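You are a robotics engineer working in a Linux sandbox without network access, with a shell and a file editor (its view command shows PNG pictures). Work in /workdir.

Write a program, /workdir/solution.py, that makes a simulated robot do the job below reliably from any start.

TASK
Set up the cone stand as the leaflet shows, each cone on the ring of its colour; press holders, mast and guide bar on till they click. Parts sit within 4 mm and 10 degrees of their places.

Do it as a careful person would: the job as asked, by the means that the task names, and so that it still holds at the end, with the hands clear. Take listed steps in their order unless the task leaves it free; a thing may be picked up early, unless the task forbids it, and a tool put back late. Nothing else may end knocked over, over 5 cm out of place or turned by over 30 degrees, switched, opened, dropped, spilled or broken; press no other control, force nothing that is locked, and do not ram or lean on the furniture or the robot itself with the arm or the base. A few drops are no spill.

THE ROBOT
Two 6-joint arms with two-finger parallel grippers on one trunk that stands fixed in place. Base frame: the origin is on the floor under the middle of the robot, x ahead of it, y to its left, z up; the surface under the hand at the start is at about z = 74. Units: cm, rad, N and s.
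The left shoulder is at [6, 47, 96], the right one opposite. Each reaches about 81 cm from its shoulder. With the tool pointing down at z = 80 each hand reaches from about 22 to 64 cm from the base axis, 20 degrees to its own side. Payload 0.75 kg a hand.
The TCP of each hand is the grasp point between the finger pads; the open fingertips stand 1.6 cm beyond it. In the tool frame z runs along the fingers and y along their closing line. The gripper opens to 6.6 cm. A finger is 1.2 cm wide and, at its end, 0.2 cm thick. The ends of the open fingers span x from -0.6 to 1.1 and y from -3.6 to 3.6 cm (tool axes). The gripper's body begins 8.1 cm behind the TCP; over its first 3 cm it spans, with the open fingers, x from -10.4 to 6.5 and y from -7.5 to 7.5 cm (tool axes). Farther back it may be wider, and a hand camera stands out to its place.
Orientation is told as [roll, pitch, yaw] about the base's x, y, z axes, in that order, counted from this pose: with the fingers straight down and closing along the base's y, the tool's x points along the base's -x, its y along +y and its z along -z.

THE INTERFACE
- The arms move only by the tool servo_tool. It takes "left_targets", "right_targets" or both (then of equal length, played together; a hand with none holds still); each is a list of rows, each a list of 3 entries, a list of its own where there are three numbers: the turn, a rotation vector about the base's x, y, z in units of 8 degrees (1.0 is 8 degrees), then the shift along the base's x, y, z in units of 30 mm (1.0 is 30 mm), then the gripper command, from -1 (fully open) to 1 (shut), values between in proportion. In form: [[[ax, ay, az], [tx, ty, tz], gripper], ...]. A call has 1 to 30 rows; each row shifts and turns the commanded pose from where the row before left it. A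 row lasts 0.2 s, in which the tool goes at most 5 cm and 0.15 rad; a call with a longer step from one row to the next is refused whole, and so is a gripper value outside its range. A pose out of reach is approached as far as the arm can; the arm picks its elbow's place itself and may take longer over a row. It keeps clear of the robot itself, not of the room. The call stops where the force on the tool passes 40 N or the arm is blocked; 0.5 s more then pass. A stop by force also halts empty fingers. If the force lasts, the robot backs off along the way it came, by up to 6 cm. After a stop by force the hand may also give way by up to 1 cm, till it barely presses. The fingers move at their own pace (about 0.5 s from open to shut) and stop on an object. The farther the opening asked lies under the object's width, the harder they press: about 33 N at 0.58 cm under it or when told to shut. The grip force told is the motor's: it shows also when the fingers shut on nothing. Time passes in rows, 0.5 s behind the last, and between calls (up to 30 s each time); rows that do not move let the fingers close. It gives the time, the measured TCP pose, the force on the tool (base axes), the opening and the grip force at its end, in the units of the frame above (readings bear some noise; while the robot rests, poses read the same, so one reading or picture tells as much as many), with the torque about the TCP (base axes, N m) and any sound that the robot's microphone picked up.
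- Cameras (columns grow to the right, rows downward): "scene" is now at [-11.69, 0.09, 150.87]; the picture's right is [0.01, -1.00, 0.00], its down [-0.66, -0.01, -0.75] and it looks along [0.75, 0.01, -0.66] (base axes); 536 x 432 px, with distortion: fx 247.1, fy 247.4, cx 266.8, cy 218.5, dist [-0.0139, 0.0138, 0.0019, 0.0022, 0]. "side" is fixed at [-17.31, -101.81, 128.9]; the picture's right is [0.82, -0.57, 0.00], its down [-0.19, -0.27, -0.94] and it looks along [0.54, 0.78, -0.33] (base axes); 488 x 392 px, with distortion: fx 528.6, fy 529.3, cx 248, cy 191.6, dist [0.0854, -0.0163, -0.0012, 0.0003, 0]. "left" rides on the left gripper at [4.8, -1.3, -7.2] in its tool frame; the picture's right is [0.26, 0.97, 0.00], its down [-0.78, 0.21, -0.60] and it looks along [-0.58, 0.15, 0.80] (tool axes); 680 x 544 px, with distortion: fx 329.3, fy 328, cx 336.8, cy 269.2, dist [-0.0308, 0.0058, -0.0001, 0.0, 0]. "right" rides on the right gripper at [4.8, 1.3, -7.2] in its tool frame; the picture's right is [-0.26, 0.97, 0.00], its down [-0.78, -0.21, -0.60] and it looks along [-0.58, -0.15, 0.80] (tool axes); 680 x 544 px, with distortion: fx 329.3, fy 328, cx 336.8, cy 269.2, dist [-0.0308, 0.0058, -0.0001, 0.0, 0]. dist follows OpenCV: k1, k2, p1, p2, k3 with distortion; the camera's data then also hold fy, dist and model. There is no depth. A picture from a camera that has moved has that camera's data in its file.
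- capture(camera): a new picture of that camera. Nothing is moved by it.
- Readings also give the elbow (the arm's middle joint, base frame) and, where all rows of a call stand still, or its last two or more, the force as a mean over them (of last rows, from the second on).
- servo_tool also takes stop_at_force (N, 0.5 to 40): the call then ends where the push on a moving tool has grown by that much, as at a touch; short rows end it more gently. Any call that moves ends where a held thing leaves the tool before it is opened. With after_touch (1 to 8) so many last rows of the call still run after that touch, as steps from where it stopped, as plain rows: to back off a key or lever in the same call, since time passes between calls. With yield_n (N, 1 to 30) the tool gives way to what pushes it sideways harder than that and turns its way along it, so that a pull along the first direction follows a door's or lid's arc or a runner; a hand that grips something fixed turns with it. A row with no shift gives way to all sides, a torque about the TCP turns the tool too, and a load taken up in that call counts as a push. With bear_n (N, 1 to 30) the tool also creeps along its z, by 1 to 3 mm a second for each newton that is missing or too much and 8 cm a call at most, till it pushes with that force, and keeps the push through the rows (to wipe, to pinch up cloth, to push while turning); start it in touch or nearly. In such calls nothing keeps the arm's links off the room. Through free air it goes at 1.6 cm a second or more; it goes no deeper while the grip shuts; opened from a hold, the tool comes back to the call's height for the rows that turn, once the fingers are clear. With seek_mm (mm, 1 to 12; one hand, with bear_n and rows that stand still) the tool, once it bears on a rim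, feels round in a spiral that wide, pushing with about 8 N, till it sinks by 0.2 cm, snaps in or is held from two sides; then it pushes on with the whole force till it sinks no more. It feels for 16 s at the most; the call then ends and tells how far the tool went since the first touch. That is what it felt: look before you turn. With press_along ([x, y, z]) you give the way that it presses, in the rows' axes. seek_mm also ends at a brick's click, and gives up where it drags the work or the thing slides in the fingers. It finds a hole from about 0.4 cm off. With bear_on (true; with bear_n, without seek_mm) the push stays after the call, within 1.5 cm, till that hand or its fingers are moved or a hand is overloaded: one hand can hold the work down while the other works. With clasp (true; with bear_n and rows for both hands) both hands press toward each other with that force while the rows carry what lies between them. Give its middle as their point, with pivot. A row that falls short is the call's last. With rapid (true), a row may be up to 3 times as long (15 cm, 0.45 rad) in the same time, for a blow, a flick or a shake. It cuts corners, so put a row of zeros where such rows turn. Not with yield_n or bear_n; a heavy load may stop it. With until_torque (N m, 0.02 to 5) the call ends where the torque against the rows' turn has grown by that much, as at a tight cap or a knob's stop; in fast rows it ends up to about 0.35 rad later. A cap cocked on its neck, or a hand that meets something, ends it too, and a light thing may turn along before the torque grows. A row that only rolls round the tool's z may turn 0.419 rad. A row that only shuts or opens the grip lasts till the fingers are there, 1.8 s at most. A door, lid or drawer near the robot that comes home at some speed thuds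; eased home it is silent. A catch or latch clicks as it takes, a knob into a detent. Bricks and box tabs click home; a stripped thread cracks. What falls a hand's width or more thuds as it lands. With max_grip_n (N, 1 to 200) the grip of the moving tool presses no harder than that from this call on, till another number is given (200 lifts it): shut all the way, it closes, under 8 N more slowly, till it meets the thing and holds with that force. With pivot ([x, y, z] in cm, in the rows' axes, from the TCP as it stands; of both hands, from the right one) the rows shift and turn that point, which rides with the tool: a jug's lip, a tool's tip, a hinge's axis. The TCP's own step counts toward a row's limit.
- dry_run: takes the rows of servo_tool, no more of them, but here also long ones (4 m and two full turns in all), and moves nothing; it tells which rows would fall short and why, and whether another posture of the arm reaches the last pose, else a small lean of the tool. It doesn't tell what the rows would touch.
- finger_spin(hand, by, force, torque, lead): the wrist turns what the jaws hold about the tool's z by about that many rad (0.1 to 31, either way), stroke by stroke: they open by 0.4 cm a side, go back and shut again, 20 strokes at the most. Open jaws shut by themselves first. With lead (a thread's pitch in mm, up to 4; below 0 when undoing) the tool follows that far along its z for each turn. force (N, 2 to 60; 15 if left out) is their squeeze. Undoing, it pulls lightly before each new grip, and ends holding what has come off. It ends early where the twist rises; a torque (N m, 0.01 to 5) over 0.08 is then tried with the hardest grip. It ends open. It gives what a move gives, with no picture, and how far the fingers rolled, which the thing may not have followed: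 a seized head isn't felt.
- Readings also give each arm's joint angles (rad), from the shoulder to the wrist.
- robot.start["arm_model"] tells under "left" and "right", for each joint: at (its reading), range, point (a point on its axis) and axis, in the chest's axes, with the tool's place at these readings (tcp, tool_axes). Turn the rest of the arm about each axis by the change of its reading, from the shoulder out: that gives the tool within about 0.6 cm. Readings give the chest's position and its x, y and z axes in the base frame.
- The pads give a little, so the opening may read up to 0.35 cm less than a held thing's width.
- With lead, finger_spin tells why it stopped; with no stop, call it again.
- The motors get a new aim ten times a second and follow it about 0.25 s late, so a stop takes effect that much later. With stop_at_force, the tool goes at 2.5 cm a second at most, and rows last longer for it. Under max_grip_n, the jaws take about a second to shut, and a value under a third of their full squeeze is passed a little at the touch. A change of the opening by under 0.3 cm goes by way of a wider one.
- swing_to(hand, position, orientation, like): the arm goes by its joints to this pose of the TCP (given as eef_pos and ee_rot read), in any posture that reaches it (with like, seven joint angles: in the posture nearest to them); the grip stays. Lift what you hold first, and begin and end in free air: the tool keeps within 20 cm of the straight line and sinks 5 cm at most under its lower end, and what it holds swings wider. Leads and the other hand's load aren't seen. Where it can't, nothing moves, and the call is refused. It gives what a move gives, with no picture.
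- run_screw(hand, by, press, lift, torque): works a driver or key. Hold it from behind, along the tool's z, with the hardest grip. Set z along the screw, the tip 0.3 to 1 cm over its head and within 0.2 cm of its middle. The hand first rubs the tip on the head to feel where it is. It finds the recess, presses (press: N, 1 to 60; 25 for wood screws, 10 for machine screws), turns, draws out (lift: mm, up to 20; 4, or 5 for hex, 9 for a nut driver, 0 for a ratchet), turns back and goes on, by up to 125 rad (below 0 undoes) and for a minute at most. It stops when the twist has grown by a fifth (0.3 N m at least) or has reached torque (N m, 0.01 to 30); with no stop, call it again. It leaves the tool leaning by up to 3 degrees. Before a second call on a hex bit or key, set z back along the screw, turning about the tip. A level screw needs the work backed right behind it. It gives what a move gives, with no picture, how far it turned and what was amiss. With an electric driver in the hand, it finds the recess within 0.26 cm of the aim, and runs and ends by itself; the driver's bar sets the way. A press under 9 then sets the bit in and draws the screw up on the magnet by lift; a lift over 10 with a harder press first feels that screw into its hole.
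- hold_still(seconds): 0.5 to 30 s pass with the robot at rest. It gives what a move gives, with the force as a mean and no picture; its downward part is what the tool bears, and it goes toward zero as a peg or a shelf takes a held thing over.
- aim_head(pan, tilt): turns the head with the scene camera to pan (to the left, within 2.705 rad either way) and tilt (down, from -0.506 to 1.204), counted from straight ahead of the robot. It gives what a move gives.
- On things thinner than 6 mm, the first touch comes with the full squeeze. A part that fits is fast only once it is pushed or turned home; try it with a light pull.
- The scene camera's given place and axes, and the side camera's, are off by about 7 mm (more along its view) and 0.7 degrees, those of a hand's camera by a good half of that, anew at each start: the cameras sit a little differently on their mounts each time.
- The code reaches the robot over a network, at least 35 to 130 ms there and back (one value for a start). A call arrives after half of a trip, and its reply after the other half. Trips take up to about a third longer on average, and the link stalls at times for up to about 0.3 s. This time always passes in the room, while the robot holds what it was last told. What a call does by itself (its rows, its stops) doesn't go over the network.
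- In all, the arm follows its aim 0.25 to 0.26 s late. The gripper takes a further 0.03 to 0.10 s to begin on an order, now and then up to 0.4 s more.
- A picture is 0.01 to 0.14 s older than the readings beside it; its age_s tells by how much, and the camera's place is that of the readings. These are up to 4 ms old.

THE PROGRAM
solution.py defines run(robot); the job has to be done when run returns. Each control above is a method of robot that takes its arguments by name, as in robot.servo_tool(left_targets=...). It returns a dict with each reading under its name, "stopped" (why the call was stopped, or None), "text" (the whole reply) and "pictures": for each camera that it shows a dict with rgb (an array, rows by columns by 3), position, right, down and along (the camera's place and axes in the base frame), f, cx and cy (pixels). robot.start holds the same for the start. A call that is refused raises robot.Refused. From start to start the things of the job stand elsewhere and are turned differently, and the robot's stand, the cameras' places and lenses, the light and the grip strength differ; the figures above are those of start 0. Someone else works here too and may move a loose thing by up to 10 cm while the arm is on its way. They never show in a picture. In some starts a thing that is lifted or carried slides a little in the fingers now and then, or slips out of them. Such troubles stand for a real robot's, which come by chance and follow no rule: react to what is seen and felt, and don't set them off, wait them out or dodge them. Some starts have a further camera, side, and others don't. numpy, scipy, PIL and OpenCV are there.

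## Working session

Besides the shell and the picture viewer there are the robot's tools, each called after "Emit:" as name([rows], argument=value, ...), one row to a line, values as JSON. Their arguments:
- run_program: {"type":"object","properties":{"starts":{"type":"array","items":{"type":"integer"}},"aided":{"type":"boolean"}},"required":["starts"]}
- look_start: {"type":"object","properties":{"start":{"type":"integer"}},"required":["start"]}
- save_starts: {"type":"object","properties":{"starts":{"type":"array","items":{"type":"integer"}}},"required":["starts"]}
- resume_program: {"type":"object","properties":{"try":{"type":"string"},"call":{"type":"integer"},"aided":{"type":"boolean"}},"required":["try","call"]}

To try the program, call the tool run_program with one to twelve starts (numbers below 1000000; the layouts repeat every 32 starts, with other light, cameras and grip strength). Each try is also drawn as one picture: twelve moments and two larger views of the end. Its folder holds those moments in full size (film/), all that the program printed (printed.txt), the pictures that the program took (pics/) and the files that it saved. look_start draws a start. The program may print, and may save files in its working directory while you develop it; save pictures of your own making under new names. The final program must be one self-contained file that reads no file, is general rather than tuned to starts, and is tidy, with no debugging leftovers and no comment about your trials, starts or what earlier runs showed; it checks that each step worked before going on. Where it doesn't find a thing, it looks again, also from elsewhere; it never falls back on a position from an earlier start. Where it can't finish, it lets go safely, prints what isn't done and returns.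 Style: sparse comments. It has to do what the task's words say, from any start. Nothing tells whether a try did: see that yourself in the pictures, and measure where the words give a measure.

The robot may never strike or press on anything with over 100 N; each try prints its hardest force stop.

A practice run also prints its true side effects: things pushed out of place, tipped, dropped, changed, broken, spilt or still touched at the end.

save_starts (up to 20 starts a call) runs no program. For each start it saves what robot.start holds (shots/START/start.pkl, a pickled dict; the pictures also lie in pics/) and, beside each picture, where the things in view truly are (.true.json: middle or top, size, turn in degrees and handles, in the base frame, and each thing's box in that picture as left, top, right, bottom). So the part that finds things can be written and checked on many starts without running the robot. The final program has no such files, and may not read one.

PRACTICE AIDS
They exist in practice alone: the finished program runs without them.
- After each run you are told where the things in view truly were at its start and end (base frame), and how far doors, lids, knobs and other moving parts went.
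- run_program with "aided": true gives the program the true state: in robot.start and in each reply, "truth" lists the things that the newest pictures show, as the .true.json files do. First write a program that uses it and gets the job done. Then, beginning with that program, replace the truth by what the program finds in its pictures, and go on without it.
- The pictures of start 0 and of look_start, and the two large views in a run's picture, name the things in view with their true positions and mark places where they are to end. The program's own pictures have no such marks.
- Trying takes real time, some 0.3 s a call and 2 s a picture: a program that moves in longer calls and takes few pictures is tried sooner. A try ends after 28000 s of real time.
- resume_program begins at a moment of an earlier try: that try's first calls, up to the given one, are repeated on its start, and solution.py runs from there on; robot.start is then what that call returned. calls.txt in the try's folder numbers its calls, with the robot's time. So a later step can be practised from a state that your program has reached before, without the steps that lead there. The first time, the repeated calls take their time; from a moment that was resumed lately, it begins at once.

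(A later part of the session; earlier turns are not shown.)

```bash
cd /workdir && cat src/c_parts.py src/d_arm.py
```

```text
# ---------------------------------------------------------------- parts and the ways to grip them

PINCH, FINGERTIP = np.array([[0.29, 0, 0.7], [0.29, 0, 1.6]])


class Kind:
    """A kind of part. Grips are tool poses in the part's frame, turns its symmetries, rests the ways it may lie."""

    def __init__(self, solids, shell, middle, width, length, turns, entry, openings, rests, pinches, clicks=True, leeway=0.25):
        self.solids, self.shell, self.middle = solids, shell, np.array(middle, float)
        self.width, self.length, self.entry, self.clicks, self.leeway = width, length, entry, clicks, leeway
        self.turns, self.round = pose(R=about(2, np.arange(turns) * 2 * np.pi / turns)), turns > 2
        self.wide, self.narrow = openings
        self.rests = [(about(2, heading * DEG) @ about(1, tilt * DEG) @ about(2, roll * DEG), liking)
                      for headings, tilt, roll, liking in rests for heading in headings]
        points, ways, closings, likings = (np.array(a * 2, float) for a in map(list, zip(*pinches)))
        closings[len(pinches):] *= -1
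        likings[len(pinches):] -= 0.5 * self.round
        R = np.stack([np.cross(closings, ways), closings, ways], -1)
        self.grips, self.likings = pose(points - R @ PINCH, R), likings
        self.firm, self.steady = self.is_firm(self.grips), self.is_steady(self.grips)

    def is_firm(self, grip):
        """Whether the pads, and not just the tips, are on the part."""
        return np.min([s.distance(grip[..., :3, 3] + grip[..., :3, :3] @ PINCH) for s in self.solids], 0) < self.leeway

    def is_steady(self, grip):
        """Whether a firm grip is also so near the axis that the part won't swing when it is pressed on."""
        return self.is_firm(grip) & (np.linalg.norm(grip[..., :2, 3] + grip[..., :2, :3] @ PINCH, axis=-1) < 4.3)

    def differ(self, A, B):
        """The angle between two turns of the part, its symmetries aside."""
        if self.round:
            return angle(A[:, 2], B[:, 2])
        return min(np.linalg.norm(turn_of(A @ T[:3, :3] @ B.T)) for T in self.turns)


def round_pinch(height, slant, liking, heading=0, short=0.0):
    """A pinch on the axis, or so far short of it; slant (degrees) is the fingers' angle from straight down it."""
    R = about(2, heading * DEG)
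    return height * EZ - short * R @ EX, R @ about(1, -slant * DEG) @ -EZ, R @ EY, liking


def mast_pinches():
    return [round_pinch(z, slant, -((z - 11) / 8) ** 2 - ((slant - 65) / 60) ** 2 - 3 * short, heading, short)
            for z in (9, 11.5, 14, 16.5, 19) for heading in range(0, 180, 15)
            for slants, short in (((35, 45, 55, 65, 75, 90, 110), 0), ((55, 70, 90), 0.5)) for slant in slants]


def bar_pinches():
    pinches = [([0, 0, 2.1], -EZ, EX, -3)]
    for y in (0, 2.6, -2.6, 3.4, -3.4, 6.4, -6.4, 10.2, -10.2):
        for slant in range(-70, 71, 10):
            way, liking = about(0, slant * DEG) @ -EZ, -0.3 * abs(y) - abs(slant) / 200
            pinches += [([0, y, 1.25 if y else 1.1], way, EX, liking), ([0, y, 1.25 if y else 0.45], -way, EX, liking - 1)]
            if slant % 20 == 0:
                across = about(2, slant * DEG) @ EX
                pinches.append(([0, y, 1.25], across, EZ, liking - 2) if y else ([-0.3, 0, 0.85], across, EZ, liking - 1.5))
    return pinches


HOLDER_KIND = Kind(
    solids=[frustum(2.4, 2.4, 0, 0.28), frustum(1.93, 1.45, 0.28, 4.2)],
    shell=balls(np.r_[ring(2, 0.3, n=10), ring(1.3, 2.2, n=6), ring(1.1, 3.8, n=6)], 0.45),
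    middle=[0, 0, 1.9], width=3.6, length=5.5, turns=24, entry=PIN_HEIGHT, openings=(5.8, 5.0),
    rests=[([0], 0, 0, 1), (range(0, 360, 45), 15, 0, 0.96), (range(0, 360, 30), 29, 0, 0.96),
           (range(0, 360, 15), 103.5, 0, 0.88), ([0], 180, 0, 0.92)],
    pinches=[round_pinch(2.2, slant, -((slant - 33) / 35) ** 2)
             for slant in (0, 15, 25, 35, 42, 49, 56, 65, 90, 115, 140, 170)])

CONE_KIND = Kind(
    solids=[frustum(2.35, 2.35, 0, 0.8), frustum(2.82, 1.92, 0.8, 9.9), frustum(1.15, 1.05, 9.9, 10.6)],
    shell=balls(np.concatenate([ring(2.2 - 0.1 * z, z, n=9) for z in (0.6, 3, 5.5, 8, 10)]), 0.65),
    middle=[0, 0, 4.9], width=4.8, length=11, turns=24, entry=3.9, openings=(6.6, 6.2), clicks=False,
    rests=[([0], 0, 0, 1), (range(0, 360, 45), 16, 0, 0.92), (range(0, 360, 10), 95.7, 0, 0.98)]
    + [(range(0, 360, 20), lean, 0, 0.86) for lean in (42, 68, 120)],
    pinches=[round_pinch(z, slant, -((z - 6.3) / 3.5) ** 2 - ((slant - 50) / 70) ** 2)
             for z in (3.5, 5, 6.5, 8.3) for slant in (0, 20, 35, 45, 55, 65, 75, 85, 100, 112, 122, 131, 140)])

MAST_KIND = Kind(
    solids=[frustum(0.8, 0.8, 0, 3.7), frustum(0.5, 0.5, 3.7, MAST_LENGTH)],
    shell=balls(np.linspace(0.5, MAST_LENGTH - 0.5, 20)[:, None] * EZ, 0.7),
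    middle=[0, 0, MAST_LENGTH / 2], width=1.2, length=MAST_LENGTH, turns=2, entry=FOOT_LENGTH, openings=(3.4, 3.0),
    rests=[(range(0, 360, 4), 90, 90, 1)], pinches=mast_pinches(), leeway=0.6)

BAR_KIND = Kind(
    solids=[Solid(both(0.8), both(1.5), (0, 1.65)), Solid(both(0.65), both(13), (0.85, 1.65))],
    shell=np.r_[balls(np.linspace(-12.5, 12.5, 20)[:, None] * EY + 1.2 * EZ, 0.6), balls(block([0], both(0.8), [0.6]), 0.8)],
    middle=[0, 0, 1.2], width=1.4, length=26, turns=2, entry=TIP_LENGTH, openings=(3.6, 3.4),
    rests=[(range(0, 180, 5), 0, 0, 1), (range(0, 180, 5), 180, 0, 0.97), (range(0, 360, 5), 90, 0, 0.9)],
    pinches=bar_pinches())


class Part:
    """A thing to be fitted. Its pose is kept in the frame of what bears it: a hand, the base or the room."""

    def __init__(self, name, kind, pieces, look):
        self.name, self.kind, self.pieces, self.look = name, kind, pieces, look
        self.bearer = self.local = self.cov = self.seat = self.viewer = self.hint = None
        self.fitted, self.mishaps = False, 0

    @property
    def known(self):
        return self.local is not None

    @property
    def T(self):
        return self.local if self.bearer is None else self.bearer.frame() @ self.local

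    @property
    def middle(self):
        return apply(self.T, self.kind.middle)

    @property
    def loose(self):
        return self.known and self.bearer is None

    def put(self, T, bearer=None):
        self.bearer, self.local = bearer, T if bearer is None else inv(bearer.frame()) @ T

    def blur(self, shift, twist):
        """Adds doubt (cm, degrees) about the middle; cov is that of the origin, in the part's own axes."""
        more = moved_cov(np.linalg.inv(spread(shift, twist)), -self.kind.middle)
        self.cov = more if self.cov is None else self.cov + more

    def suspect(self, T):
        """Notes the place under that pose as one to look at while the part is missing."""
        self.hint = apply(T, self.kind.shell[:, :3]) * [1, 1, 0] + (BOARD_Z + 1) * EZ

    def forget(self):
        if self.known:
            self.suspect(self.T)
        self.bearer = self.local = self.cov = None
        self.fitted = False


# ---------------------------------------------------------------- arms

UPPER, BEND, FORE, HAND = 30.585, 0.19596, 30.0, 19.97
LOWEST = np.array([-2.9, -1.7, 0.45, -2.97, 0.17, -2.97])
HIGHEST = np.array([2.9, 1.17, 2.95, 2.97, 2.1, 2.97])
STIFFNESS = np.array([70, 250, 290, 40, 110, 20.0])
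PLAY = np.array([0.14, 0.85, 0.41, 0.18, 0.12, 0.12]) * DEG
SAG = np.array([0, -0.69, 0.45, 0, 0, 0]) * DEG
SAG_BY_LEVER = np.array([0, 0.034, 0, 0.055, 0.032, 0]) * DEG
JITTER = np.array([0.1, 0.16, 0.2, 0.25, 0.2, 0.25]) * DEG
UNSURE_COMMAND = np.r_[[0.5] * 3, [0.7 * DEG] * 3]
OPEN = 6.6
HAND_BODY = [Piece(block(*box), "any") for box in (
    (both(2.2), both(7.5), (-7.3, -10.2)), ((-10.4, 6.5), both(2.4), (-7.5, -13)), (both(3), both(3), (-10, -23)))]


class Trouble(Exception):
    pass


def forward(side, q):
    """Tool poses and elbows, seen from the shoulder, for joint angles q (..., 6)."""
    waist = about(2, side * q[..., 0])
    fore = waist @ about(1, q[..., 1] + q[..., 2])
    elbow = UPPER * (waist @ about(1, q[..., 1] + BEND))[..., 2]
    R = fore @ about(2, side * q[..., 3]) @ about(1, q[..., 4]) @ about(2, side * q[..., 5])
    return pose(elbow + FORE * fore[..., 2] + HAND * R[..., 2], R), elbow


def inverse(side, T):
    """Joint angles with the wrist bent forward; beyond reach the elbow comes out straight."""
    wrist = T[..., :3, 3] - HAND * T[..., :3, 2]
    heading, span = np.arctan2(wrist[..., 1], wrist[..., 0]), np.linalg.norm(wrist, axis=-1)
    bend = np.arccos(np.clip((span ** 2 - UPPER ** 2 - FORE ** 2) / (2 * UPPER * FORE), -1, 1))
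    lean = np.arccos(wrist[..., 2] / span) - np.arctan2(FORE * np.sin(bend), UPPER + FORE * np.cos(bend))
    W = np.swapaxes(about(2, heading) @ about(1, lean + bend), -1, -2) @ T[..., :3, :3]
    return np.stack([side * heading, lean - BEND, bend + BEND, side * np.arctan2(W[..., 1, 2], W[..., 0, 2]),
                     np.arccos(np.clip(W[..., 2, 2], -1, 1)), side * np.arctan2(W[..., 2, 1], -W[..., 2, 0])], -1)


class Errors:
    """One Kalman filter for where the base stands and for what each arm's readings get wrong."""

    # Per arm: joint offsets, the shoulder's shift and lean, the tool's shift, and a rest that holds only nearby.
    ARM = np.r_[np.array([1, 1.5, 1.5, 2, 2.5, 3]) * DEG, 1.3, 1.3, 0.7, [0.15 * DEG] * 2, [0.06] * 3,
                [0.07] * 3, [0.15 * DEG] * 3]
    DRIFT = np.r_[[0.03 * DEG] * 6, [0.02] * 3, [0] * 11]

    def __init__(self):
        self.x = np.zeros(43)
        self.cov = np.diag(np.r_[0, 0, 0, self.ARM, self.ARM] ** 2)

    def frame(self):
        return pose([self.x[0], self.x[1], BASE_Z], about(2, self.x[2]))

    def place_base(self, T, shift, twist):
        self.x[:3] = T[0, 3], T[1, 3], np.arctan2(T[1, 0], T[0, 0])
        self.doubt_base(shift, twist)

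    def doubt_base(self, shift, twist):
        self.cov[:3, :3] += np.diag([shift, shift, twist * DEG]) ** 2

    def moved_far(self, arm):
        rest = arm.slots[14:]
        self.x[rest], self.cov[rest], self.cov[:, rest] = 0, 0, 0
        self.cov[rest, rest] = self.ARM[14:] ** 2
        self.cov[arm.slots, arm.slots] += self.DRIFT ** 2

    def slopes(self, arm, seen):
        """How far the base, at that pose in the tool frame, is from its place, and how that depends on the state."""
        miss, H = between(self.frame(), arm.tool() @ seen), np.zeros((6, len(self.x)))
        for i in np.r_[:3, arm.slots]:
            self.x[i] += 1e-4
            H[:, i] = (between(self.frame(), arm.tool() @ seen) - miss) * 1e4
            self.x[i] -= 1e-4
        return miss, H

    def base_cov(self, arm):
        _, H = self.slopes(arm, inv(arm.tool()) @ self.frame())
        return H @ self.cov @ H.T

    def learn(self, arm, base, doubt):
        seen, before = inv(arm.tool()) @ base, self.x.copy()
        for _ in range(3):
            miss, H = self.slopes(arm, seen)
            miss = miss + H @ (before - self.x)
            weight = np.linalg.inv(H @ self.cov @ H.T + doubt)
            gain = self.cov @ H.T @ weight
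            self.x = before - gain @ miss
        if miss @ weight @ miss > 50:
            self.x = before
            return False
        self.cov = self.cov - gain @ H @ self.cov
        return True


def hand_balls(side, gap):
    """Balls that fill the hand; the last column is the room that each wants beyond its radius."""
    finger = np.array([[x, y + gap / 2, z, r, room] for z, xs, y, r, room in (
        (1.35, (0.05, 0.55), 0.13, 0.27, 0), (0.7, (-0.15, 0.6), 0.33, 0.38, 0), (-0.1, (-0.35, 0.65), 0.55, 0.5, 0.05),
        (-1.2, (-0.6, 0.7), 0.85, 0.65, 0.1), (-2.5, (-0.9, 0.8), 1.2, 0.85, 0.2), (-4, (-1.3, 1.1), 1.55, 1.05, 0.3),
        (-6, (-1.8, 0, 1.9), 1.75, 1.3, 0.4)) for x in xs])
    body = [[x, y, -8.9, 1.8, 0.8] for x in both(1.4) for y in (-6.2, -3.2, 3.2, 6.2)] + [[0, 0, z, 3.4, 0.9] for z in (-10, -13, -17, -21)]
    cameras = [[5.4, 1.3 * side, -8.1, 1.7, 0.6], [3.3, 0, -9.5, 1.7, 0.6], [-8.2, 0, -11.2, 3, 0.6], [-5, 0, -11, 3.3, 0.8]]
    return np.r_[finger, finger * [1, -1, 1, 1, 1], cameras, body]


class Arm:
    """One arm. Joint angles are as read; poses are true ones, by errors learnt from views of the base."""

    def __init__(self, robot, name, errors):
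        self.robot, self.name, self.side = robot, name, 1 if name == "right" else -1
        self.shoulder = np.array(robot.start["chest position"], float) + [5.99, -47.0 * self.side, 0]
        self.errors, self.slots = errors, np.arange(20) + (23 if self.side > 0 else 3)
        self.sag, self.play = SAG, PLAY
        self.drive_cov = np.diag(np.r_[UNSURE_COMMAND, JITTER, 0.25 * PLAY]) ** 2
        self.opening = OPEN
        self.heard = []
        self.read(robot.start)
        self.aim = self.q.copy()
        self.gain = 1.0
        self.mount = self.other = self.load = self.stopped = None

    def read(self, reply):
        R = Rotation.from_euler("xyz", reply[self.name + "_ee_rot"]).as_matrix() @ np.diag([-1.0, 1, -1])
        self.told = pose(reply[self.name + "_eef_pos"], R)
        coarse = np.delete(reply[self.name + "_joint angles"], 2)
        fine = inverse(self.side, shifted(self.told, -self.shoulder))
        self.q = coarse + np.clip((fine - coarse) / 2, -0.06 * DEG, 0.06 * DEG)
        self.gap = reply[self.name + "_finger_gap"]

    @property
    def span(self):
        return max(self.gap, self.opening)

    def corrections(self):
        e = self.errors.x[self.slots]
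        return e[:6], pose(self.shoulder + e[6:9], turn(np.r_[e[9:11], 0])), pose(e[11:14] + e[14:17], turn(e[17:]))

    def tool(self, q=None):
        offsets, foot, tip = self.corrections()
        return foot @ forward(self.side, (self.q if q is None else q) + offsets)[0] @ tip

    frame = tool

    def solve(self, T):
        offsets, foot, tip = self.corrections()
        return inverse(self.side, inv(foot) @ T @ inv(tip)) - offsets

    def ease(self, q):
        """How far (1 at most) joint angles are from a limit, a straight elbow and a straight wrist."""
        true = q + self.corrections()[0]
        room = np.minimum(np.minimum(q, true) - LOWEST, HIGHEST - q)
        return np.minimum(room.min(-1) / 0.35, 1)

    def balls(self, q, gap, grip=None, shell=None):
        """Centres (poses, balls, 3) and radii of the balls that fill the arm and what it carries."""
        offsets, foot, _ = self.corrections()
        T, hand = self.tool(q), hand_balls(self.side, gap)
        points, radii = hand[:, :3], hand[:, 3] + hand[:, 4]
        if shell is not None:
            points, radii = np.r_[points, apply(inv(grip), shell[:, :3])], np.r_[radii, shell[:, 3]]
        elbow = apply(foot, forward(self.side, q + offsets)[1])
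        wrist = T[:, :3, 3] - HAND * T[:, :3, 2]
        links = [elbow + k * (wrist - elbow) for k in np.linspace(0, 0.85, 6)] + [(elbow + foot[:3, 3]) / 2]
        return np.concatenate([apply(T, points), np.stack(links, 1)], 1), np.r_[radii, 6.5, 6.5, 5, 4.5, 4.5, 4.5, 5]

    def cover(self):
        """Pieces, in the tool frame, that may hide things from the other hand's camera."""
        return finger_model(self.gap)[1] + HAND_BODY

    def commanded(self, q):
        """The poses to command so that the joints, sagging under the hand's weight, come to rest at q."""
        height = lambda q: forward(self.side, q)[0][..., 2, :] @ [0, 0, -10, 1]
        levers = (height(q)[:, None] - height(q[:, None] + 1e-4 * np.eye(6))) * 1e4
        return forward(self.side, q - self.sag - SAG_BY_LEVER * levers)[0]

    def rows_for(self, aims, opening):
        rows, last = [], self.aim
        for aim in aims:
            for parts in range(1, 40):
                T = self.commanded(np.linspace(last, aim, parts + 1))
                steps = np.array([between(a, b) for a, b in zip(T, T[1:])])
                if (np.linalg.norm(steps.reshape(-1, 2, 3), axis=2) < [4.6, 0.14]).all():
                    break
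            for step, q in zip(steps, np.linspace(last, aim, parts + 1)[1:]):
                rows.append(([list(step[3:] / (8 * DEG)), list(step[:3] / 3), 1 - opening / (OPEN / 2)], q))
            last = aim
        return rows

    def send(self, aims):
        """Plays joint aims. False if the arm was stopped or fell short."""
        rows = self.rows_for(aims, self.opening)
        for first in range(0, len(rows), 30):
            part = rows[first:first + 30]
            reply = self.robot.servo_tool(**{self.name + "_targets": [row for row, _ in part]})
            self.hear(reply)
            self.aim = part[-1][1]
            self.stopped = reply["stopped"]
            if self.stopped or any("out of reach" in key for key in reply):
                self.hear(self.robot.hold_still(seconds=1.5))
                self.aim = self.q.copy()
                self.drive_cov[:6, :6] += np.diag(UNSURE_COMMAND) ** 2
                return False
        return True

    def hear(self, reply):
        self.read(reply)
        self.other.read(reply)
        self.heard += [str(reply["heard"])] if reply.get("heard") else []

    def follow(self, path, free=True):
        """Moves through joint waypoints, aiming past them by each joint's play, and eases off at the end."""
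        aims, last, start, way = [], self.q, self.q, np.zeros(6)
        for q in path:
            way = np.where(np.abs(q - last) > JITTER / 3, np.sign(q - last), way)
            if not aims:
                aims.append(last + way * self.play)
            aims.append(q + way * self.play)
            last = q
        resting = (way == 0) * np.clip(self.aim - start, -2 * JITTER, 2 * JITTER)
        if not self.send(np.array(aims + [aims[-1], aims[-1], last]) + resting):
            return False
        travel = np.abs(self.q - start).max()
        self.drive_cov += np.diag(np.r_[np.zeros(6), JITTER * (0.1 + 0.4 * travel), PLAY * (0.01 + 0.05 * travel)]) ** 2
        if free and way.any():
            self.learn_drive(self.q - last, way)
        return True

    def learn_drive(self, miss, way):
        """A Kalman step for where the commanded pose truly stands, and for each joint's sag and play."""
        command = np.linalg.solve(self.jacobian(self.tool()[:3, 3]), block_diag(np.eye(3), self.told[:3, :3]))
        H = np.c_[command, np.eye(6), -np.diag(way)][way != 0]
        miss, weight = miss[way != 0], np.linalg.inv(H @ self.drive_cov @ H.T + np.diag(JITTER[way != 0]) ** 2)
        if miss @ weight @ miss > 60:
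            self.drive_cov[:6, :6] += np.diag(UNSURE_COMMAND) ** 2
            return
        gain = self.drive_cov @ H.T @ weight
        offset, sag, play = (gain @ miss).reshape(3, 6)
        self.aim, self.sag = self.aim + command @ offset + sag, self.sag + sag
        self.play = np.clip(self.play + play, 0, 2 * DEG)
        self.drive_cov = self.drive_cov - gain @ H @ self.drive_cov

    def jacobian(self, point):
        """How a point that rides with the hand shifts and turns with each joint."""
        T = pose(point)
        moved = self.tool(self.q + 1e-5 * np.eye(6)) @ inv(self.tool()) @ T
        return np.stack([between(T, M) for M in moved], 1) * 1e5

    def push(self, q, force, point):
        """Aims so far past the joints q that the hand, if held up there, bears straight down on the point."""
        strain = self.jacobian(point)[2] * -force / 100 / STIFFNESS
        aim = q + strain + np.clip(2 * strain, -self.play, self.play)
        return self.send(list(np.linspace(self.aim, aim, 4)[1:]) + [aim] * 3)

    def line(self, goal, pace, start=None):
        """Joint waypoints along the straight way to a pose, pace cm apart."""
        start = self.tool() if start is None else start
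        way = between(start, goal)
        count = int(max(np.linalg.norm(way[:3]) / pace, np.linalg.norm(way[3:]) / (0.04 * pace))) + 1
        return self.solve(np.array([nudge(start, way * k / count) for k in range(1, count + 1)]))

    def settle(self, goal, within, tries=3):
        """Corrects the hand's place till the readings show it there; gives what is left (cm)."""
        for left in range(tries, -1, -1):
            miss = between(self.tool(), goal)
            miss = np.linalg.norm(miss[:3]) + 6 * np.linalg.norm(miss[3:])
            if miss < within or not left or not self.follow([self.solve(goal)]):
                return miss

    def grip(self, opening):
        self.opening = opening
        self.send([self.aim] * 3)

    def capture(self):
        view = View(self.robot.capture(camera=self.name)["pictures"][self.name], self.gain)
        view.T = self.mount
        view.paint(view.blocked, finger_model(self.gap)[1], np.eye(4))
        view.blocked = cv2.dilate(view.blocked, np.ones((7, 7), np.uint8))
        view.T = self.tool() @ self.mount
        return view
```

```bash
cd /workdir && cat src/g_find.py src/a_math.py; cat q5.py
```

```text
# ---------------------------------------------------------------- finding things anywhere in a picture

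BOARD_COLOUR = np.array([175, 140, 106])
LACKS = {"yellow": (-0.15, -0.05, 1), "green": (1, 0.5, 0.92), "red": (0.15, 0.93, 1), "blue": (1, 0.58, 0.08)}


def grown(mask, pixels):
    return cv2.dilate(mask, cv2.getStructuringElement(cv2.MORPH_ELLIPSE, (2 * int(pixels) + 1,) * 2))


def likeness_at(view, look, X):
    uv = view.project(X)
    return sample(view.likeness(look), uv) * view.open_at(uv)


def guess_base(view):
    """The pose in which the base's four colour rings, each with white round it, best match the picture."""
    step = 0.4
    xs, ys = np.arange(24, 82, step), np.arange(-45, 45, step)
    grid = np.stack([*np.meshgrid(xs, ys, indexing="ij"), np.full((len(xs), len(ys)), BASE_Z)], -1)
    plan, radius = np.log(sample(view.rgb, view.project(grid)) + 6), np.hypot(*np.mgrid[-11:12, -11:12]) * step

    def mean(image, inner, outer):
        band = ((radius > inner) & (radius < outer)).astype(np.float32)
        return cv2.filter2D(image, -1, band / band.sum())

    lack = mean(plan, 3.7, 4.4) - mean(plan, 2.4, 3.1)
    white = mean(likeness_at(view, "white", grid), 3.7, 4.4) * soft(np.linalg.norm(lack, axis=-1), 0.02, 0.15)
    rings = {colour: white * soft(unit(lack) @ unit(np.array(LACKS[colour])), 0.85, 0.97) for colour in COLOURS}
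    best = 1.1, None
    for yaw in np.arange(-180, 180, 2) * DEG:
        total = sum(np.roll(rings[colour], np.round([y * np.sin(yaw) / step, -y * np.cos(yaw) / step]).astype(int), (0, 1))
                    for colour, y in PIN_Y.items())
        total = cv2.GaussianBlur(total, (0, 0), 1.5)
        if total.max() > best[0]:
            best = total.max(), pose(grid.reshape(-1, 3)[total.argmax()], about(2, yaw))
    return best[1]


def colour_gain(view, board):
    """Gains that give the bare board its usual colour in this camera."""
    uv = view.project(apply(board, block(np.arange(-13, 14.0), np.r_[-29:-16, 17:30], [0])))
    uv = uv[view.open_at(uv)]
    if len(uv) < 100:
        return view.gain
    colours = sample(view.rgb, uv[None])[0]
    colours = colours[np.abs(np.log(colours + 6) - np.median(np.log(colours + 6), 0)).max(1) < 0.2]
    return view.gain * BOARD_COLOUR / np.median(colours, 0) if len(colours) > 60 else view.gain


def find_board(view, base):
    """The board that the base stands on."""
    T = base @ pose([-5.5, 0, BOARD_Z - BASE_Z])
    fit = fit_model(view, BOARD, T, spread((2, 2, 0.05), (0.1, 0.1, 3)), [(BASE_BODY, base)], (12, 8, 5, 3, 2))
    return fit.T if fit.support > 0.6 and np.linalg.norm(between(T, fit.T)[:3]) > 2 else T


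def find_leaflet(view, board):
    """The leaflet's pose, by its white face against the table."""
    x, y, yaw = (a.ravel() for a in np.meshgrid(np.arange(12, 45, 1.5), np.arange(-30, 31, 1.5), np.arange(-40, 41, 5) * DEG))
    T = board @ pose(np.c_[x, y, np.full(len(x), TABLE_Z - BOARD_Z)], about(2, yaw) @ about(1, LEAFLET_LEAN))
    rim = lambda d: np.r_[block([0], np.linspace(-18, 18, 7), (d, 29.7 - d)), block([0], both(21 - d), (4, 11, 18, 25))]
    inside, outside = (likeness_at(view, "white", apply(T, rim(d))).mean(1) for d in (1, -2))
    best = np.argmax(inside - outside)
    if inside[best] - outside[best] < 0.2:
        raise Trouble("the leaflet wasn't found")
    return fit_model(view, LEAFLET, T[best], spread((2, 2, 0.1), (0.3, 1, 5)), (), (6, 4, 2)).T


def filled(view, pieces, T, others):
    """How much of a model's visible face has its look."""
    X, _, K = outline(view, pieces, T, others)
    shares = []
    for k in np.unique(K):
        look = pieces[k].look
        if look in COLOURS + ("dark",):
            inner = apply(T, 0.6 * X[K == k] + 0.4 * pieces[k].points.mean(0))
            inner = inner[in_sight(view, inner, [([p for p in pieces if p.look != look], T), *others])]
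            shares += list(sample(view.likeness(look), view.project(inner)[None])[0]) if len(inner) else []
    return np.mean(shares) if len(shares) > 8 else 0.5


def hub_shown(view, T, others):
    """How much of the outline of the bar's hub meets an edge; it tells which side is up."""
    X, N, K = outline(view, BAR, T, others)
    if np.sum(K == 0) < 25:
        return np.nan
    offset, quality = find_edges(view, BAR, K, view.project(apply(T, X)), N, 2)
    return np.mean(((quality > 0.15) & (np.abs(offset) < 1.2))[K == 0])


def lengthwise(view, pieces, T, others, axis, within=1.5):
    """How well a slender part's outline meets the edges, and the share of its ends and marks that do."""
    X, N, K = outline(view, pieces, T, others)
    if len(X) < 10:
        return 0, np.nan
    uv = view.project(apply(T, X))
    offset, quality = find_edges(view, pieces, K, uv, N, int(within) + 1)
    met = (quality > 0.15) & (np.abs(offset) < within + np.array([p.shiny for p in pieces])[K])
    across = np.abs((unit(view.project(apply(T, X + axis)) - uv) * N).sum(1)) > 0.6
    marks = across | np.array([np.ptp(p.points @ axis) < 3.5 for p in pieces])[K]
    return (met - 0.5) @ (1 + 2 * marks), met[marks].mean() if marks.sum() >= 12 else np.nan


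def likely_slides(view, pieces, T, others, axis):
    """The few places along its own length at which a slender part is most likely to be."""
    slides = np.arange(-8, 8.1, 0.25)
    worth, chosen = np.array([lengthwise(view, pieces, T @ pose(d * axis), others, axis, 4)[0] for d in slides]), []
    for d in slides[np.argsort(-worth)]:
        if len(chosen) < 3 and all(abs(d - other) > 1.1 for other in chosen):
            chosen.append(d)
    return [T @ pose(d * axis) for d in chosen]


def foot_shown(view, T, others):
    """Above 0 if the mast's dark foot shows at the end where T has it, below 0 if it must be at the other."""
    votes = 0
    for sign, S in ((1, T), (-1, T @ END_FOR_END)):
        X = apply(S, np.r_[1.4:3.1:0.4, 5:7.1:0.5][:, None] * EZ)
        if view.depth(X).min() > 3 and in_sight(view, X, others).all():
            end, tube = np.median(sample(view.likeness("level"), view.project(X).reshape(2, -1, 2)), 1)
            votes += sign * np.clip(tube - end - 0.35, -0.4, 0.4)
    return votes


def foot_turn(view, T, others):
    """How far the mast is turned about its own axis from T. Its oblong foot shows that only aslant from the collar."""
    if not 0.45 < unit(apply(inv(T), view.eye))[2] < 0.9:
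        return 0
    foot, turns, scores = MAST[:2], np.arange(0, 180, 6) * DEG, []
    for S in T @ pose(R=about(2, turns)):
        cov = moved_cov(np.linalg.inv(spread(0.25, (1, 1, 2), S[:3, :3])), -FOOT_LENGTH * S[:3, 2])
        S = fit_model(view, foot, S, np.linalg.inv(cov), others, (7, 4, 2)).T
        X, N, K = outline(view, foot, S, others, 2.0)
        if np.sum(K == 0) < 24 or np.sum(K == 1) < 10:
            return 0
        offset, quality = find_edges(view, foot, K, view.project(apply(S, X)), N, 3)
        scores.append(np.mean(((quality > 0.15) * np.exp(-(offset - np.median(offset[K == 1])) ** 2 / 1.3))[K == 0]))
    scores = np.array(scores) - 0.08 * (np.abs(np.sin(turns)) > 0.4)
    return np.angle(np.exp((scores - scores.max()) / 0.025 + 2j * turns).sum()) / 2 if scores.max() > 0.68 else 0


def marked(view, pieces, T):
    """From -1 to 1: whether the holes that face the camera show."""
    shown = []
    for piece in pieces:
        if piece.look == "darker":
            middle = piece.points.mean(0)
            inner, outer = (view.project(apply(T, middle + k * (piece.points - middle))) for k in (0.5, 1.25 + 0.3 / np.ptp(piece.points[:, 0])))
            if unit(view.eye - apply(T, middle)) @ T[:3, :3] @ piece.facing > 0.3 and view.open_at(outer).all():
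                inner, outer = (sample(view.likeness("level"), uv[None]).mean() for uv in (inner, outer))
                shown.append(2 * soft(outer - inner, 0.05, 0.3) - 1)
    return np.mean(shown) if shown else 0.0


def resting(room, part, R, eye, sight):
    """The pose with this turn in which the part has its middle on a line of sight and lies on the ground."""
    P, height = (np.concatenate([p.points for p in part.pieces]) - part.kind.middle) @ R.T, BOARD_Z + 2
    for _ in range(3):
        middle = eye + sight * (height - eye[2]) / min(sight[2], -1e-3)
        height = (room.ground(middle + P) - P[:, 2]).max()
    middle = eye + sight * (height - eye[2]) / min(sight[2], -1e-3)
    return pose(middle - R @ part.kind.middle, R)


def match_shape(view, room, part, evidence, spot):
    """The poses, with their likings, in which a part that rests near a spot best covers the evidence."""
    kind = part.kind
    body = [p for p in part.pieces if p.facing is None and p.look != "grey"]
    small, cut = view.patch(spot, 1.05 * kind.length + 1, min(45 / kind.length + 1.5, 7))
    evidence = cut(evidence)
    placed = lambda R, pixel: resting(room, part, R, view.eye, small.rays(pixel)[0])

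    def match(R, liking, pixel):
        shape = cv2.erode(small.paint(small.blank(), body, placed(R, pixel)), np.ones((2, 2)))
        u, v, w, h = cv2.boundingRect(shape)
        if not w:
            return -np.inf, 0, R, liking, pixel
        sums = cv2.matchTemplate(evidence, shape[v:v + h, u:u + w].astype(np.float32), cv2.TM_CCORR)
        _, most, _, at = cv2.minMaxLoc(sums)
        return most * liking, most / shape.sum(), R, liking, pixel + np.array(at) - [u, v]

    score, chosen = lambda trial: trial[0], []
    for trial in sorted((match(R, liking, small.project(spot)) for R, liking in kind.rests), key=score, reverse=True):
        alike = sum(abs(trial[2][2, 2] - other[2][2, 2]) < 0.02 for other in chosen)
        if (len(chosen) < 5 or alike < 3) and all(kind.differ(trial[2], other[2]) > 0.24 for other in chosen):
            chosen.append(trial)
    if not kind.round:
        places = lambda R, pixel: small.project(apply(placed(R, pixel), kind.shell[3:17:2, :3]))
        chosen = [max((match(R, liking, place) for place in places(R, pixel)), key=score) for _, _, R, liking, pixel in chosen]
    chosen = [max((match(about(2, a * DEG) @ R, liking, pixel) for a in (-3.5, -1.7, 0, 1.7, 3.5)), key=score)
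              for _, _, R, liking, pixel in chosen]
    most = max(map(score, chosen))
    return [(placed(R, pixel), liking) for covered, share, R, liking, pixel in chosen if covered > 0.7 * most and share > 0.25]


def find_part(view, room, part, others, unseen, count=1):
    """Fits of a part wherever it lies in the picture, best first. unseen masks what tells nothing."""
    kind, found = part.kind, []
    evidence = (view.likeness(part.look) * 1.7 - 0.7) * (unseen == 0)
    scale = view.K[0, 0] / (view.eye[2] - BOARD_Z)
    peaks = cv2.GaussianBlur(evidence, (0, 0), kind.width * scale / 4)
    for _ in range(count + 3):
        _, most, _, at = cv2.minMaxLoc(peaks)
        if most < 0.25 or sum(fit.support > 0.65 for fit in found) >= count:
            break
        fits = []
        for T, liking in match_shape(view, room, part, evidence, view.at_height(at, BOARD_Z + kind.width / 2)[0]):
            cov = moved_cov(np.linalg.inv(spread((1, 1, 0.4 if kind.round else 1), 7)), -T[:3, :3] @ kind.middle)
            fit = fit_model(view, part.pieces, T, np.linalg.inv(cov), others, (np.clip(scale, 4, 14), 5, 3, 2, 2))
            if fit.count > 12 and fit.support > 0.45 and filled(view, part.pieces, fit.T, others) > 0.45:
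                liking *= 0.5 if kind is MAST_KIND and foot_shown(view, fit.T, others) < 0 else 1
                fits.append(((fit.support + 0.1 * marked(view, part.pieces, fit.T)) * liking * fit.count ** 0.3, fit))
        cv2.circle(peaks, at, int(max(kind.width, 5) * scale * 0.6), 0, -1)
        if fits:
            found.append(max(fits, key=lambda pair: pair[0])[1])
            taken = grown(view.paint(view.blank(), part.pieces, found[-1].T), 0.5 * scale + 1) > 0
            peaks[taken], evidence[taken] = 0, np.minimum(evidence[taken], 0)
    return sorted(found, key=lambda fit: -fit.support * fit.count ** 0.3)


def find_clues(view, unseen):
    """Points on the table round each patch that is unlike wood, the largest patch first."""
    odd = cv2.morphologyEx(((view.likeness("odd") > 0.5) & (unseen == 0)).astype(np.uint8), cv2.MORPH_CLOSE, np.ones((3, 3)))
    _, labels, stats, _ = cv2.connectedComponentsWithStats(odd)
    clues = []
    for k in 1 + np.argsort(-stats[1:, cv2.CC_STAT_AREA]):
        pixels = np.argwhere(labels == k)[:, ::-1]
        if len(pixels) >= 14:
            clues.append(view.at_height(pixels[np.random.default_rng(0).permutation(len(pixels))[:24]], BOARD_Z + 2))
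    return clues
"""Sets up the overlock cone stand: holders, cones, mast, guide bar. Units: cm, rad, N."""
import copy
import re

import cv2
import numpy as np
from scipy.linalg import block_diag
from scipy.optimize import linear_sum_assignment
from scipy.sparse.csgraph import dijkstra
from scipy.spatial import ConvexHull
from scipy.spatial.transform import Rotation

EX, EY, EZ = np.eye(3)
DEG = np.pi / 180


# ---------------------------------------------------------------- poses

def unit(v):
    return v / np.maximum(np.linalg.norm(v, axis=-1, keepdims=True), 1e-9)


def turn(v):
    return cv2.Rodrigues(np.asarray(v, float))[0]


def turn_of(R):
    return Rotation.from_matrix(R).as_rotvec()


def about(axis, a):
    i, j = (axis + 1) % 3, (axis + 2) % 3
    R = np.zeros(np.shape(a) + (3, 3))
    R[..., axis, axis] = 1
    R[..., i, i] = R[..., j, j] = np.cos(a)
    R[..., j, i], R[..., i, j] = np.sin(a), -np.sin(a)
    return R


def turn_onto(a, b):
    axis = np.cross(a, b)
    if np.linalg.norm(axis) < 1e-9:
        axis = np.cross(a, EX if abs(a[0]) < 0.9 else EY) * 1e-6
    return turn(unit(axis * 1e6) * angle(a, b))


def angle(a, b):
    return np.arccos(np.clip(unit(a) @ unit(b), -1, 1))


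def pose(p=(0, 0, 0), R=np.eye(3)):
    T = np.zeros(np.broadcast_shapes(np.shape(p)[:-1], np.shape(R)[:-2]) + (4, 4))
    T[..., :3, :3], T[..., :3, 3], T[..., 3, 3] = R, p, 1
    return T


def inv(T):
    R = np.swapaxes(T[..., :3, :3], -1, -2)
    return pose(-(R @ T[..., :3, 3:])[..., 0], R)


def apply(T, X):
    if T.ndim > 2:
        return np.asarray(X) @ np.swapaxes(T[..., :3, :3], -1, -2) + T[..., None, :3, 3]
    return np.asarray(X) @ T[:3, :3].T + T[:3, 3]


def nudge(T, x):
    """T shifted by x[:3] and turned about its origin by x[3:], both in the outer axes."""
    return pose(T[:3, 3] + x[:3], turn(x[3:]) @ T[:3, :3])


def shifted(T, d):
    return pose(T[..., :3, 3] + d, T[..., :3, :3])


def between(A, B):
    return np.r_[B[:3, 3] - A[:3, 3], turn_of(B[:3, :3] @ A[:3, :3].T)]


def moved_cov(cov, lever):
    G = np.eye(6)
    G[:3, 3:] = np.cross(np.eye(3), lever).T
    return G @ cov @ G.T


def soft(x, zero, one):
    return np.clip((x - zero) / (one - zero), 0, 1)
from rep import *
L=log('032_start110'); l=L[44]
M={'left':l['arms'][0][3],'right':l['arms'][1][3]}
s=L[3]
NOM={h:None for h in M}
def nominal(h):
    st=start(14); v=View(st['pictures'][h]); return inv(rdT(st,h))@v.read
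def load(n,h,gap):
    p=json.load(open(f'runs/031_start110/pics/{n:03d}_{h}.json')); p['rgb']=cv2.imread(f'runs/031_start110/pics/{n:03d}_{h}.png')[...,::-1].copy()
    g=[x['gain'] for x in L[20:] if x['cam']==h][0]
    v=View(p,g); tool=v.read@inv(nominal(h)); v.T=M[h]; v.paint(v.blocked,finger_model(gap)[1],np.eye(4)); v.blocked=cv2.dilate(v.blocked,np.ones((7,7),np.uint8)); v.T=tool@M[h]; return v,tool
cone=cone_model('yellow')
v0,t0=load(210,'right',6.6); true=pose([55.9,-14.7,75.3]); 
f=search_model(v0,cone,true,spread(1.5,5),[],40); print('first',f.support,f.T[:3,3]); g=inv(f.T)@backed(t0,-7); print('grip pinch',apply(g,PINCH),'z',g[:3,2],'x',g[:3,0])
local=inv(g); ims=[show(v0,[(cone,f.T)],.6)]
for n in (215,218,221,224,228,231,234,239,242,245,248):
    v,t=load(n,'right',4.3); T=t@local
    f=search_model(v,cone,T,spread(.6,8),[],20); gg=inv(f.T)@t
    print(n,'tool',t[:3,3],'z',t[:3,2],'fit',round(f.support,2),f.count,'pinch',apply(gg,PINCH),'slant',np.degrees(angle(gg[:3,2],-EZ)).round(),'cone mid',apply(f.T,[0,0,5.3]),'axis',f.T[:3,2],'fill',filled(v,cone,f.T,[]))
    if n in(215,218,239): ims.append(show(v,[(cone,f.T)],.6))
    if n in (218,224,231):
        vl,tl=load({218:220,224:227,231:233}[n],'left',6.6); gl=inv(f.T)@backed(tl,-7); print('   left goal pinch',apply(gl,PINCH),'z',gl[:3,2],'x',gl[:3,0]); ims.append(show(vl,[(cone,f.T)],.6))
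mont(ims,'v/a.png',4)
```

```bash
cd /workdir && cat src/c_models.py; cat rep.py; cat dev.py | head -80; cat q6.py; cat rp8.py
```

```text
# ---------------------------------------------------------------- shapes

def ring(radius, z=0.0, y=0.0, n=36):
    a = np.arange(n) * 2 * np.pi / n
    return np.c_[radius * np.cos(a), y + radius * np.sin(a), np.full(n, z)]


def lathe(*profile, y=0.0, n=36):
    return np.concatenate([ring(r, z, y, n) for r, z in profile])


def block(xs, ys, zs):
    return np.array([[x, y, z] for x in xs for y in ys for z in zs], float)


def both(a):
    return -a, a


class Solid:
    """A box, or with a taper a frustum round z, that the arms keep clear of."""

    def __init__(self, xs, ys, zs, taper=None):
        low, high = np.array([xs, ys, zs], float).T
        self.middle, self.half, self.taper = (low + high) / 2, np.abs(high - low) / 2, taper

    def distance(self, P):
        P = P - self.middle
        d = np.abs(P) - self.half
        if self.taper is not None:
            d = np.stack([np.hypot(P[..., 0], P[..., 1]) - self.half[0] - self.taper * P[..., 2], d[..., 2]], -1)
        return np.sqrt((np.maximum(d, 0) ** 2).sum(-1)) + np.minimum(d.max(-1), 0)


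def frustum(r0, r1, z0, z1, y=0.0, x=0.0):
    r = (r0 + r1) / 2
    return Solid((x - r, x + r), (y - r, y + r), (z0, z1), (r1 - r0) / (z1 - z0))


def balls(points, radius):
    return np.c_[points, np.full(len(points), radius)]


def rounded(x, y, r, zs):
    corners = block(both(x - r), both(y - r), zs)
    return (corners[:, None] + ring(r, n=12)).reshape(-1, 3)


PIN_Y = dict(zip(COLOURS, (12.0, 4.8, -4.8, -12.0)))
TABLE_Z, BOARD_Z, BASE_Z = 74.0, 75.3, 77.5
PIN_HEIGHT, SOCKET_HEIGHT = 3.8, 2.3
MAST_LENGTH, FOOT_LENGTH, TIP_LENGTH = 25.2, 2.2, 1.0

# The base's frame lies on its top face, with y along the row and the colour tabs toward -x.
BASE = [Piece(block(both(1.0), both(1.2), (0, SOCKET_HEIGHT)), "any", edges=False),
        Piece(block(both(0.425), both(0.625), [SOCKET_HEIGHT]), "darker", facing=EZ)]
BASE_BODY = [Piece(block(both(4.5), both(15.3), (BOARD_Z - BASE_Z, -0.3)), "any")]
BASE_SOLIDS = [Solid(both(4.6), both(15.5), (BOARD_Z - BASE_Z, 0)), Solid(both(1.0), both(1.2), (0, SOCKET_HEIGHT))]
for colour, y in PIN_Y.items():
    BASE += [Piece(ring(3.386, 0, y, 64), colour, "white", EZ),
             Piece(ring(2.092, 0, y, 48), "white", colour, EZ),
             Piece(block([-4.6], (y - 1.6, y + 1.6), (-0.63, -1.42)), "darker", facing=-EX, weight=0.5),
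             Piece(lathe((0.3, 0), (0.3, PIN_HEIGHT), y=y, n=8), "any", edges=False)]
    BASE_SOLIDS.append(frustum(0.3, 0.3, 0, PIN_HEIGHT, y))

# The board with the rests of the mast and the bar; its frame lies in the middle of its top face.
BOARD = [Piece(block(both(15), both(31), (TABLE_Z - BOARD_Z, 0)), "darker")]
BOARD_SOLID = Solid(both(15), both(31), (TABLE_Z - BOARD_Z, 0))
RESTS = [Solid((x - 1.15, x + 1.15), (y - 0.5, y + 0.5), (0, 1.4)) for x, y in ((-5, 6.3), (-5, -8), (-10.8, 8.6), (-10.8, -8.6))]

PLATFORM = [Piece(block((8, 19.5), (y - 8, y + 8), (80, 83.5)), "any") for y in range(-64, 65, 16)]

# The leaflet's frame lies in the middle of its lower edge, with z up its face.
LEAFLET = [Piece(block([0], both(21), (0, 29.7)), "white", facing=-EX)]
LEAFLET_BODY = [Piece(np.r_[block([0], both(21.5), (0, 29.7)), block([17], both(21.5), [9])], "any")]
LEAFLET_SOLIDS = [Solid((-1, 1.5), both(21.7), (-0.5, 30.2)), Solid((0, 17), both(21.7), (0, 10)), Solid((0, 10), both(21.7), (0, 20))]
LEAFLET_LEAN = 0.48

HOLDER = [Piece(lathe((2.4, 0), (2.4, 0.28), n=48), "dark"),
          Piece(lathe((1.925, 0.28), (1.465, 4.05), (0.7, 4.2)), "dark", weight=0.4),
          Piece(ring(0.316, 4.2), "darker", facing=EZ),
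          Piece(ring(0.316, 0), "darker", facing=-EZ)]

# Long parts come in lengths, so that those before the camera count while the rest lies behind it.
# The steel mast looks grey where it lies; upright, it mirrors the table.
MAST, UPRIGHT_MAST = (
    [Piece(block(both(0.4), both(0.6), (0, FOOT_LENGTH)), "dark"),
     Piece(lathe((0.8, FOOT_LENGTH), (0.8, 3.45), (0.6, 3.7)), "dark"),
     Piece(block(both(0.25), both(0.375), (MAST_LENGTH - TIP_LENGTH, MAST_LENGTH)), look, weight=0.5)]
    + [Piece(lathe((0.5, z), (0.5, z + 4.1), n=24), look, weight=0.5) for z in 3.7 + 4.1 * np.arange(5)]
    for look in ("steel", "mirror"))
END_FOR_END = pose(MAST_LENGTH * EZ, about(1, np.pi))

# The bar's frame lies at the mouth of its socket, with y along it.
BAR = [Piece(rounded(0.79, 1.5, 0.3, (0, 1.65)), "dark"),
       Piece(block(both(0.3), both(0.42), [0]), "darker", facing=-EZ, weight=0.3)]
BAR += [Piece(rounded(0.65, 3.3, 0.4, (0.885, 1.55)) + y * EY, "dark") for y in (-9.7, -3.9, 3.9, 9.7)]
BAR += [Piece(ring(0.48, z, y, 24), "lighter", "dark", facing)
        for y in PIN_Y.values() for z, facing in ((1.62, EZ), (0.85, -EZ))]
UPSIDE_DOWN = pose([0, 0, 2.44], about(1, np.pi))


def cone_model(colour):
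    return [Piece(lathe((2.63, 0.81), (2.79, 1.1), (1.94, 9.6), (1.68, 9.9), n=48), colour),
            Piece(lathe((2.345, 0), (2.255, 0.81)), "grey", weight=0.7),
            Piece(lathe((1.14, 9.9), (1.05, 10.6)), "grey", weight=0.7),
            Piece(ring(0.83, 10.6), "darker", facing=EZ),
            Piece(ring(2.045), "darker", facing=-EZ, weight=0.5)]


def finger_model(gap):
    """The pieces that the hand camera is aligned by, and those that hide things from it."""
    tip = block((-0.198, 0.782), (0, 0.204), [1.59])
    root = np.array([[-2.58, 0.653, -5], [1.606, 1.972, -2.5], [1.606, 0.41, -2.5]])
    seam = (0.96 * root + 0.04 * root.mean(0))[:, None] + 0.1 * np.r_[np.eye(3), -np.eye(3)]
    whole = np.r_[tip, block((-3.0, 2.3), (0.75, 3.0), [-6]), block((-1.7, 1.606), [1.972], [-2.5])]
    heel = np.r_[block((-3.0, 3.1), (0.65, 2.8), (-5.1, -7.5)), block([2.0], (0.5, 2.65), [-3.9])]
    edges, cover = [], []
    for side in (1, -1):
        place = lambda X: (X.reshape(-1, 3) + [0, gap / 2, 0]) * [1, side, 1]
        edges += [Piece(place(np.r_[tip, root]), "black"), Piece(place(seam), "black", edges=False)]
        cover += [Piece(place(whole), "any"), Piece(place(heel), "any")]
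    return edges, cover


def find_mount(view, tool, gap):
    """The hand camera's true pose in the tool frame, from the outline of the fingers."""
    view.T = inv(tool) @ view.read
    edges, _ = finger_model(gap)
    prior = spread((0.25, 0.25, 0.6), 0.3, view.T[:3, :3])
    best = Fit(np.eye(4), prior)
    for along in (0, -0.6, 0.6, -1.2, 1.2, -1.8, 1.8):
        T = best_shift(view, edges, pose(along * view.T[:3, 2]), (), 36)
        fit = fit_model(view, edges, T, prior, reaches=(16, 10, 6, 3, 2, 2), centre=np.eye(4))
        best = max(best, fit, key=lambda f: f.support)
        if best.support > 0.9:
            break
    return inv(best.T) @ view.T, best.support
# replays logged looks
from fake import *
def rig_at(L,i,n=0,prev=True):
    l=L[i]; j=Job(Fake(n)); s=L[i-1] if prev else l
    j.errors.x=s['x'].copy(); j.errors.cov=s['cov'].copy(); j.room.board=l['board']; j.room.leaflet=l['leaflet']; j.base_touched=True
    for a,(q,gap,T,m) in zip(j.arms,l['arms']): a.q=q; a.gap=gap; a.mount=m
    arm=getattr(j,l['cam']); 
    if prev and np.abs(arm.q-s['arms'][arm.side>0][0]).max()>.12: j.errors.moved_far(arm)
    for p,T in zip(j.parts,l['parts']):
        if T is None: continue
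        loc=inv(l['B'])@T; p.put(T); p.blur(.2,2)
        if p.kind.round and abs(loc[0,3])<.3 and abs(loc[2,3])<.5 and min(abs(loc[1,3]-y) for y in PIN_Y.values())<.3 and loc[2,2]>.9999: p.bearer=j.errors; p.local=loc; p.fitted=True
    v=logview(l); v.T=arm.tool()@arm.mount
    return j,arm,v
import pickle, json, glob, sys, time
from mont import mont
for f in sorted(glob.glob('/workdir/src/*.py')): exec(compile(open(f).read(),f,'exec'))
np.set_printoptions(precision=2,suppress=True,linewidth=170)
def things(s):
    T={}
    for c in ['scene','left','right','side']:
        for t in json.load(open(f'/workdir/shots/{s}/pics/000_{c}.true.json'))['things']: T[(t['name'],tuple(t['centre']))]=t
    return list(T.values())
def start(s): return pickle.load(open(f'/workdir/shots/{s}/start.pkl','rb'))
def rdT(rd,h): return pose(rd[h+'_eef_pos'],Rotation.from_euler('xyz',rd[h+'_ee_rot']).as_matrix()@np.diag([-1.,1,-1]))
def show(view,models,z=1,box=None,gain=.7,others=(),flip=True):
    im=(255*(view.rgb[...,::-1].clip(0,255)/255.)**gain).astype(np.uint8)
    if box is not None and len(box)==3:
        c=view.project(np.array(box[0],float)); w,h=box[1:]; x0=int(np.clip(c[0]-w/2,0,view.width-w)); y0=int(np.clip(c[1]-h/2,0,view.height-h)); box=(x0,y0,x0+w,y0+h)
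    x0,y0,x1,y1=box or (0,0,view.width,view.height)
    im=cv2.resize(im[y0:y1,x0:x1],None,fx=z,fy=z,interpolation=cv2.INTER_CUBIC)
    for pieces,T in models:
        X,N,K=outline(view,pieces,T,others)
        if not len(X): continue
        uv=view.project(apply(T,X)); off,q=find_edges(view,pieces,K,uv,N,2)
        for u,o,qq in zip(uv,off,q):
            cv2.circle(im,tuple(np.round(((u-[x0,y0]+.5)*z-.5)*16).astype(int)),16,(0,255,0) if qq>.15 and abs(o)<1.2 else (255,0,255),-1,cv2.LINE_AA,4)
    return cv2.rotate(im,cv2.ROTATE_180) if flip else im
def logview(l):
    v=View(l['pic'],l.get('gain',1.))
    if l['tool'] is None: v.T=l['T']; return v
    v.T=inv(l['tool'])@l['T']; v.paint(v.blocked,finger_model(l['gap'])[1],np.eye(4)); v.blocked=cv2.dilate(v.blocked,np.ones((7,7))); v.T=l['T']; return v
MODELS=[HOLDER]*4+[cone_model(c) for c in COLOURS]+[MAST,BAR]
def logshow(l,z=1,box=None,gain=.65):
    return show(logview(l),[(BASE,l['B'])]+[(m,T) for m,T in zip(MODELS,l['parts']) if T is not None],z,box,gain,flip=l['tool'] is not None)
def log(run):
    L=pickle.load(open(sorted(glob.glob(f'/workdir/runs/{run}*/log.pkl'),key=len)[0],'rb'))
    for l in L:
        if 'pic' in l and l['pic']['rgb'].ndim<3: l['pic']['rgb']=cv2.imdecode(l['pic']['rgb'],1)
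    return L
import glob,re,collections
C=collections.Counter()
for f in sorted(glob.glob('runs/02[4-9]*/trace.txt')+glob.glob('runs/03*/trace.txt')):
    L=open(f).read().split('\n'); hand=None; 
    for i,l in enumerate(L):
        m=re.search(r'\] (take|insert|hand_over|set_down) (left|right) (a holder|the (\w+))',l)
        if m and m[1]!='take':
            nm=(m[4] or 'hol')[:3]
            k=max(k for k in range(i) if L[k].startswith('  look'))
            if f' {m[2]} ' in L[k]:
                r=re.findall(nm+r'([+-])(\d\.\d\d)',L[k]); e=re.search(r'tilt (\d+)/(\d+) err \[(.*?)\]',L[k+1])
                key='cone' if nm in('red','yel','gre','blu') else nm
                st='none' if not r else '+' if any(a=='+' for a,_ in r) else '-'
                C[key,st]+=1
                if st=='-': print(f.split('/')[1],L[k][:70],e and e[0],'|',m[1])
print(sorted(C.items()))
# forgets loose round parts in logged looks and lets identify find them again; usage: glob stride
from rep import *
from collections import Counter
C=Counter(); t0=time.time(); n=0
for d in sorted(sum((glob.glob(f'runs/{g}*/log.pkl') for g in sys.argv[1].split(',')),[])):
    run=d.split('/')[1]; L=log(run); out=[]
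    for i,l in enumerate(L):
        if l['tool'] is None or l.get('board') is None or not l['truth'] or l['gap']<6: continue
        tr=[t for t in l['truth'] if 'holder' in t['name'] or 'overlock' in t['name']]
        lying=[t for t in tr if t['tilt']>35 and t['centre'][2]<82]
        if not (lying and i%int(sys.argv[2])==0 or i<8 and i%2): continue
        j,arm,v=rig_at(L,i,0,False); n+=1
        old=[p for p in j.holders+j.cones if p.loose and p.middle[2]<83 or not p.known]
        for p in old: p.forget()
        for p in (j.mast,j.bar):
            if not p.known: p.put(pose([0,200,0])); p.blur(1,1)
        j.identify(v,arm)
        for p in old:
            if not p.known: continue
            name,mid=('holder',2.1) if p in j.holders else ('overlock',5.3); c=apply(p.T,[0,0,mid])
            ts=[t for t in tr if name in t['name']]
            t=min(ts,key=lambda t:np.linalg.norm(c-t['centre'])) if ts else None
            e=np.linalg.norm(c-t['centre']) if t else 99; tilt=np.degrees(angle(p.T[:3,2],EZ))
            wrong=e>2.5 or abs(tilt-t['tilt'])>14
            C[name,'lying' if t and e<4 and t['tilt']>60 else 'up','wrong' if wrong else 'ok']+=1
            if wrong: out.append(f"{i}{name[0]}({e:.1f},{tilt:.0f}/{t and t['tilt']})")
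    print(run,' '.join(out),flush=True)
print(n,'looks',f'{time.time()-t0:.0f}s'); [print(k,C[k]) for k in sorted(C)]
```

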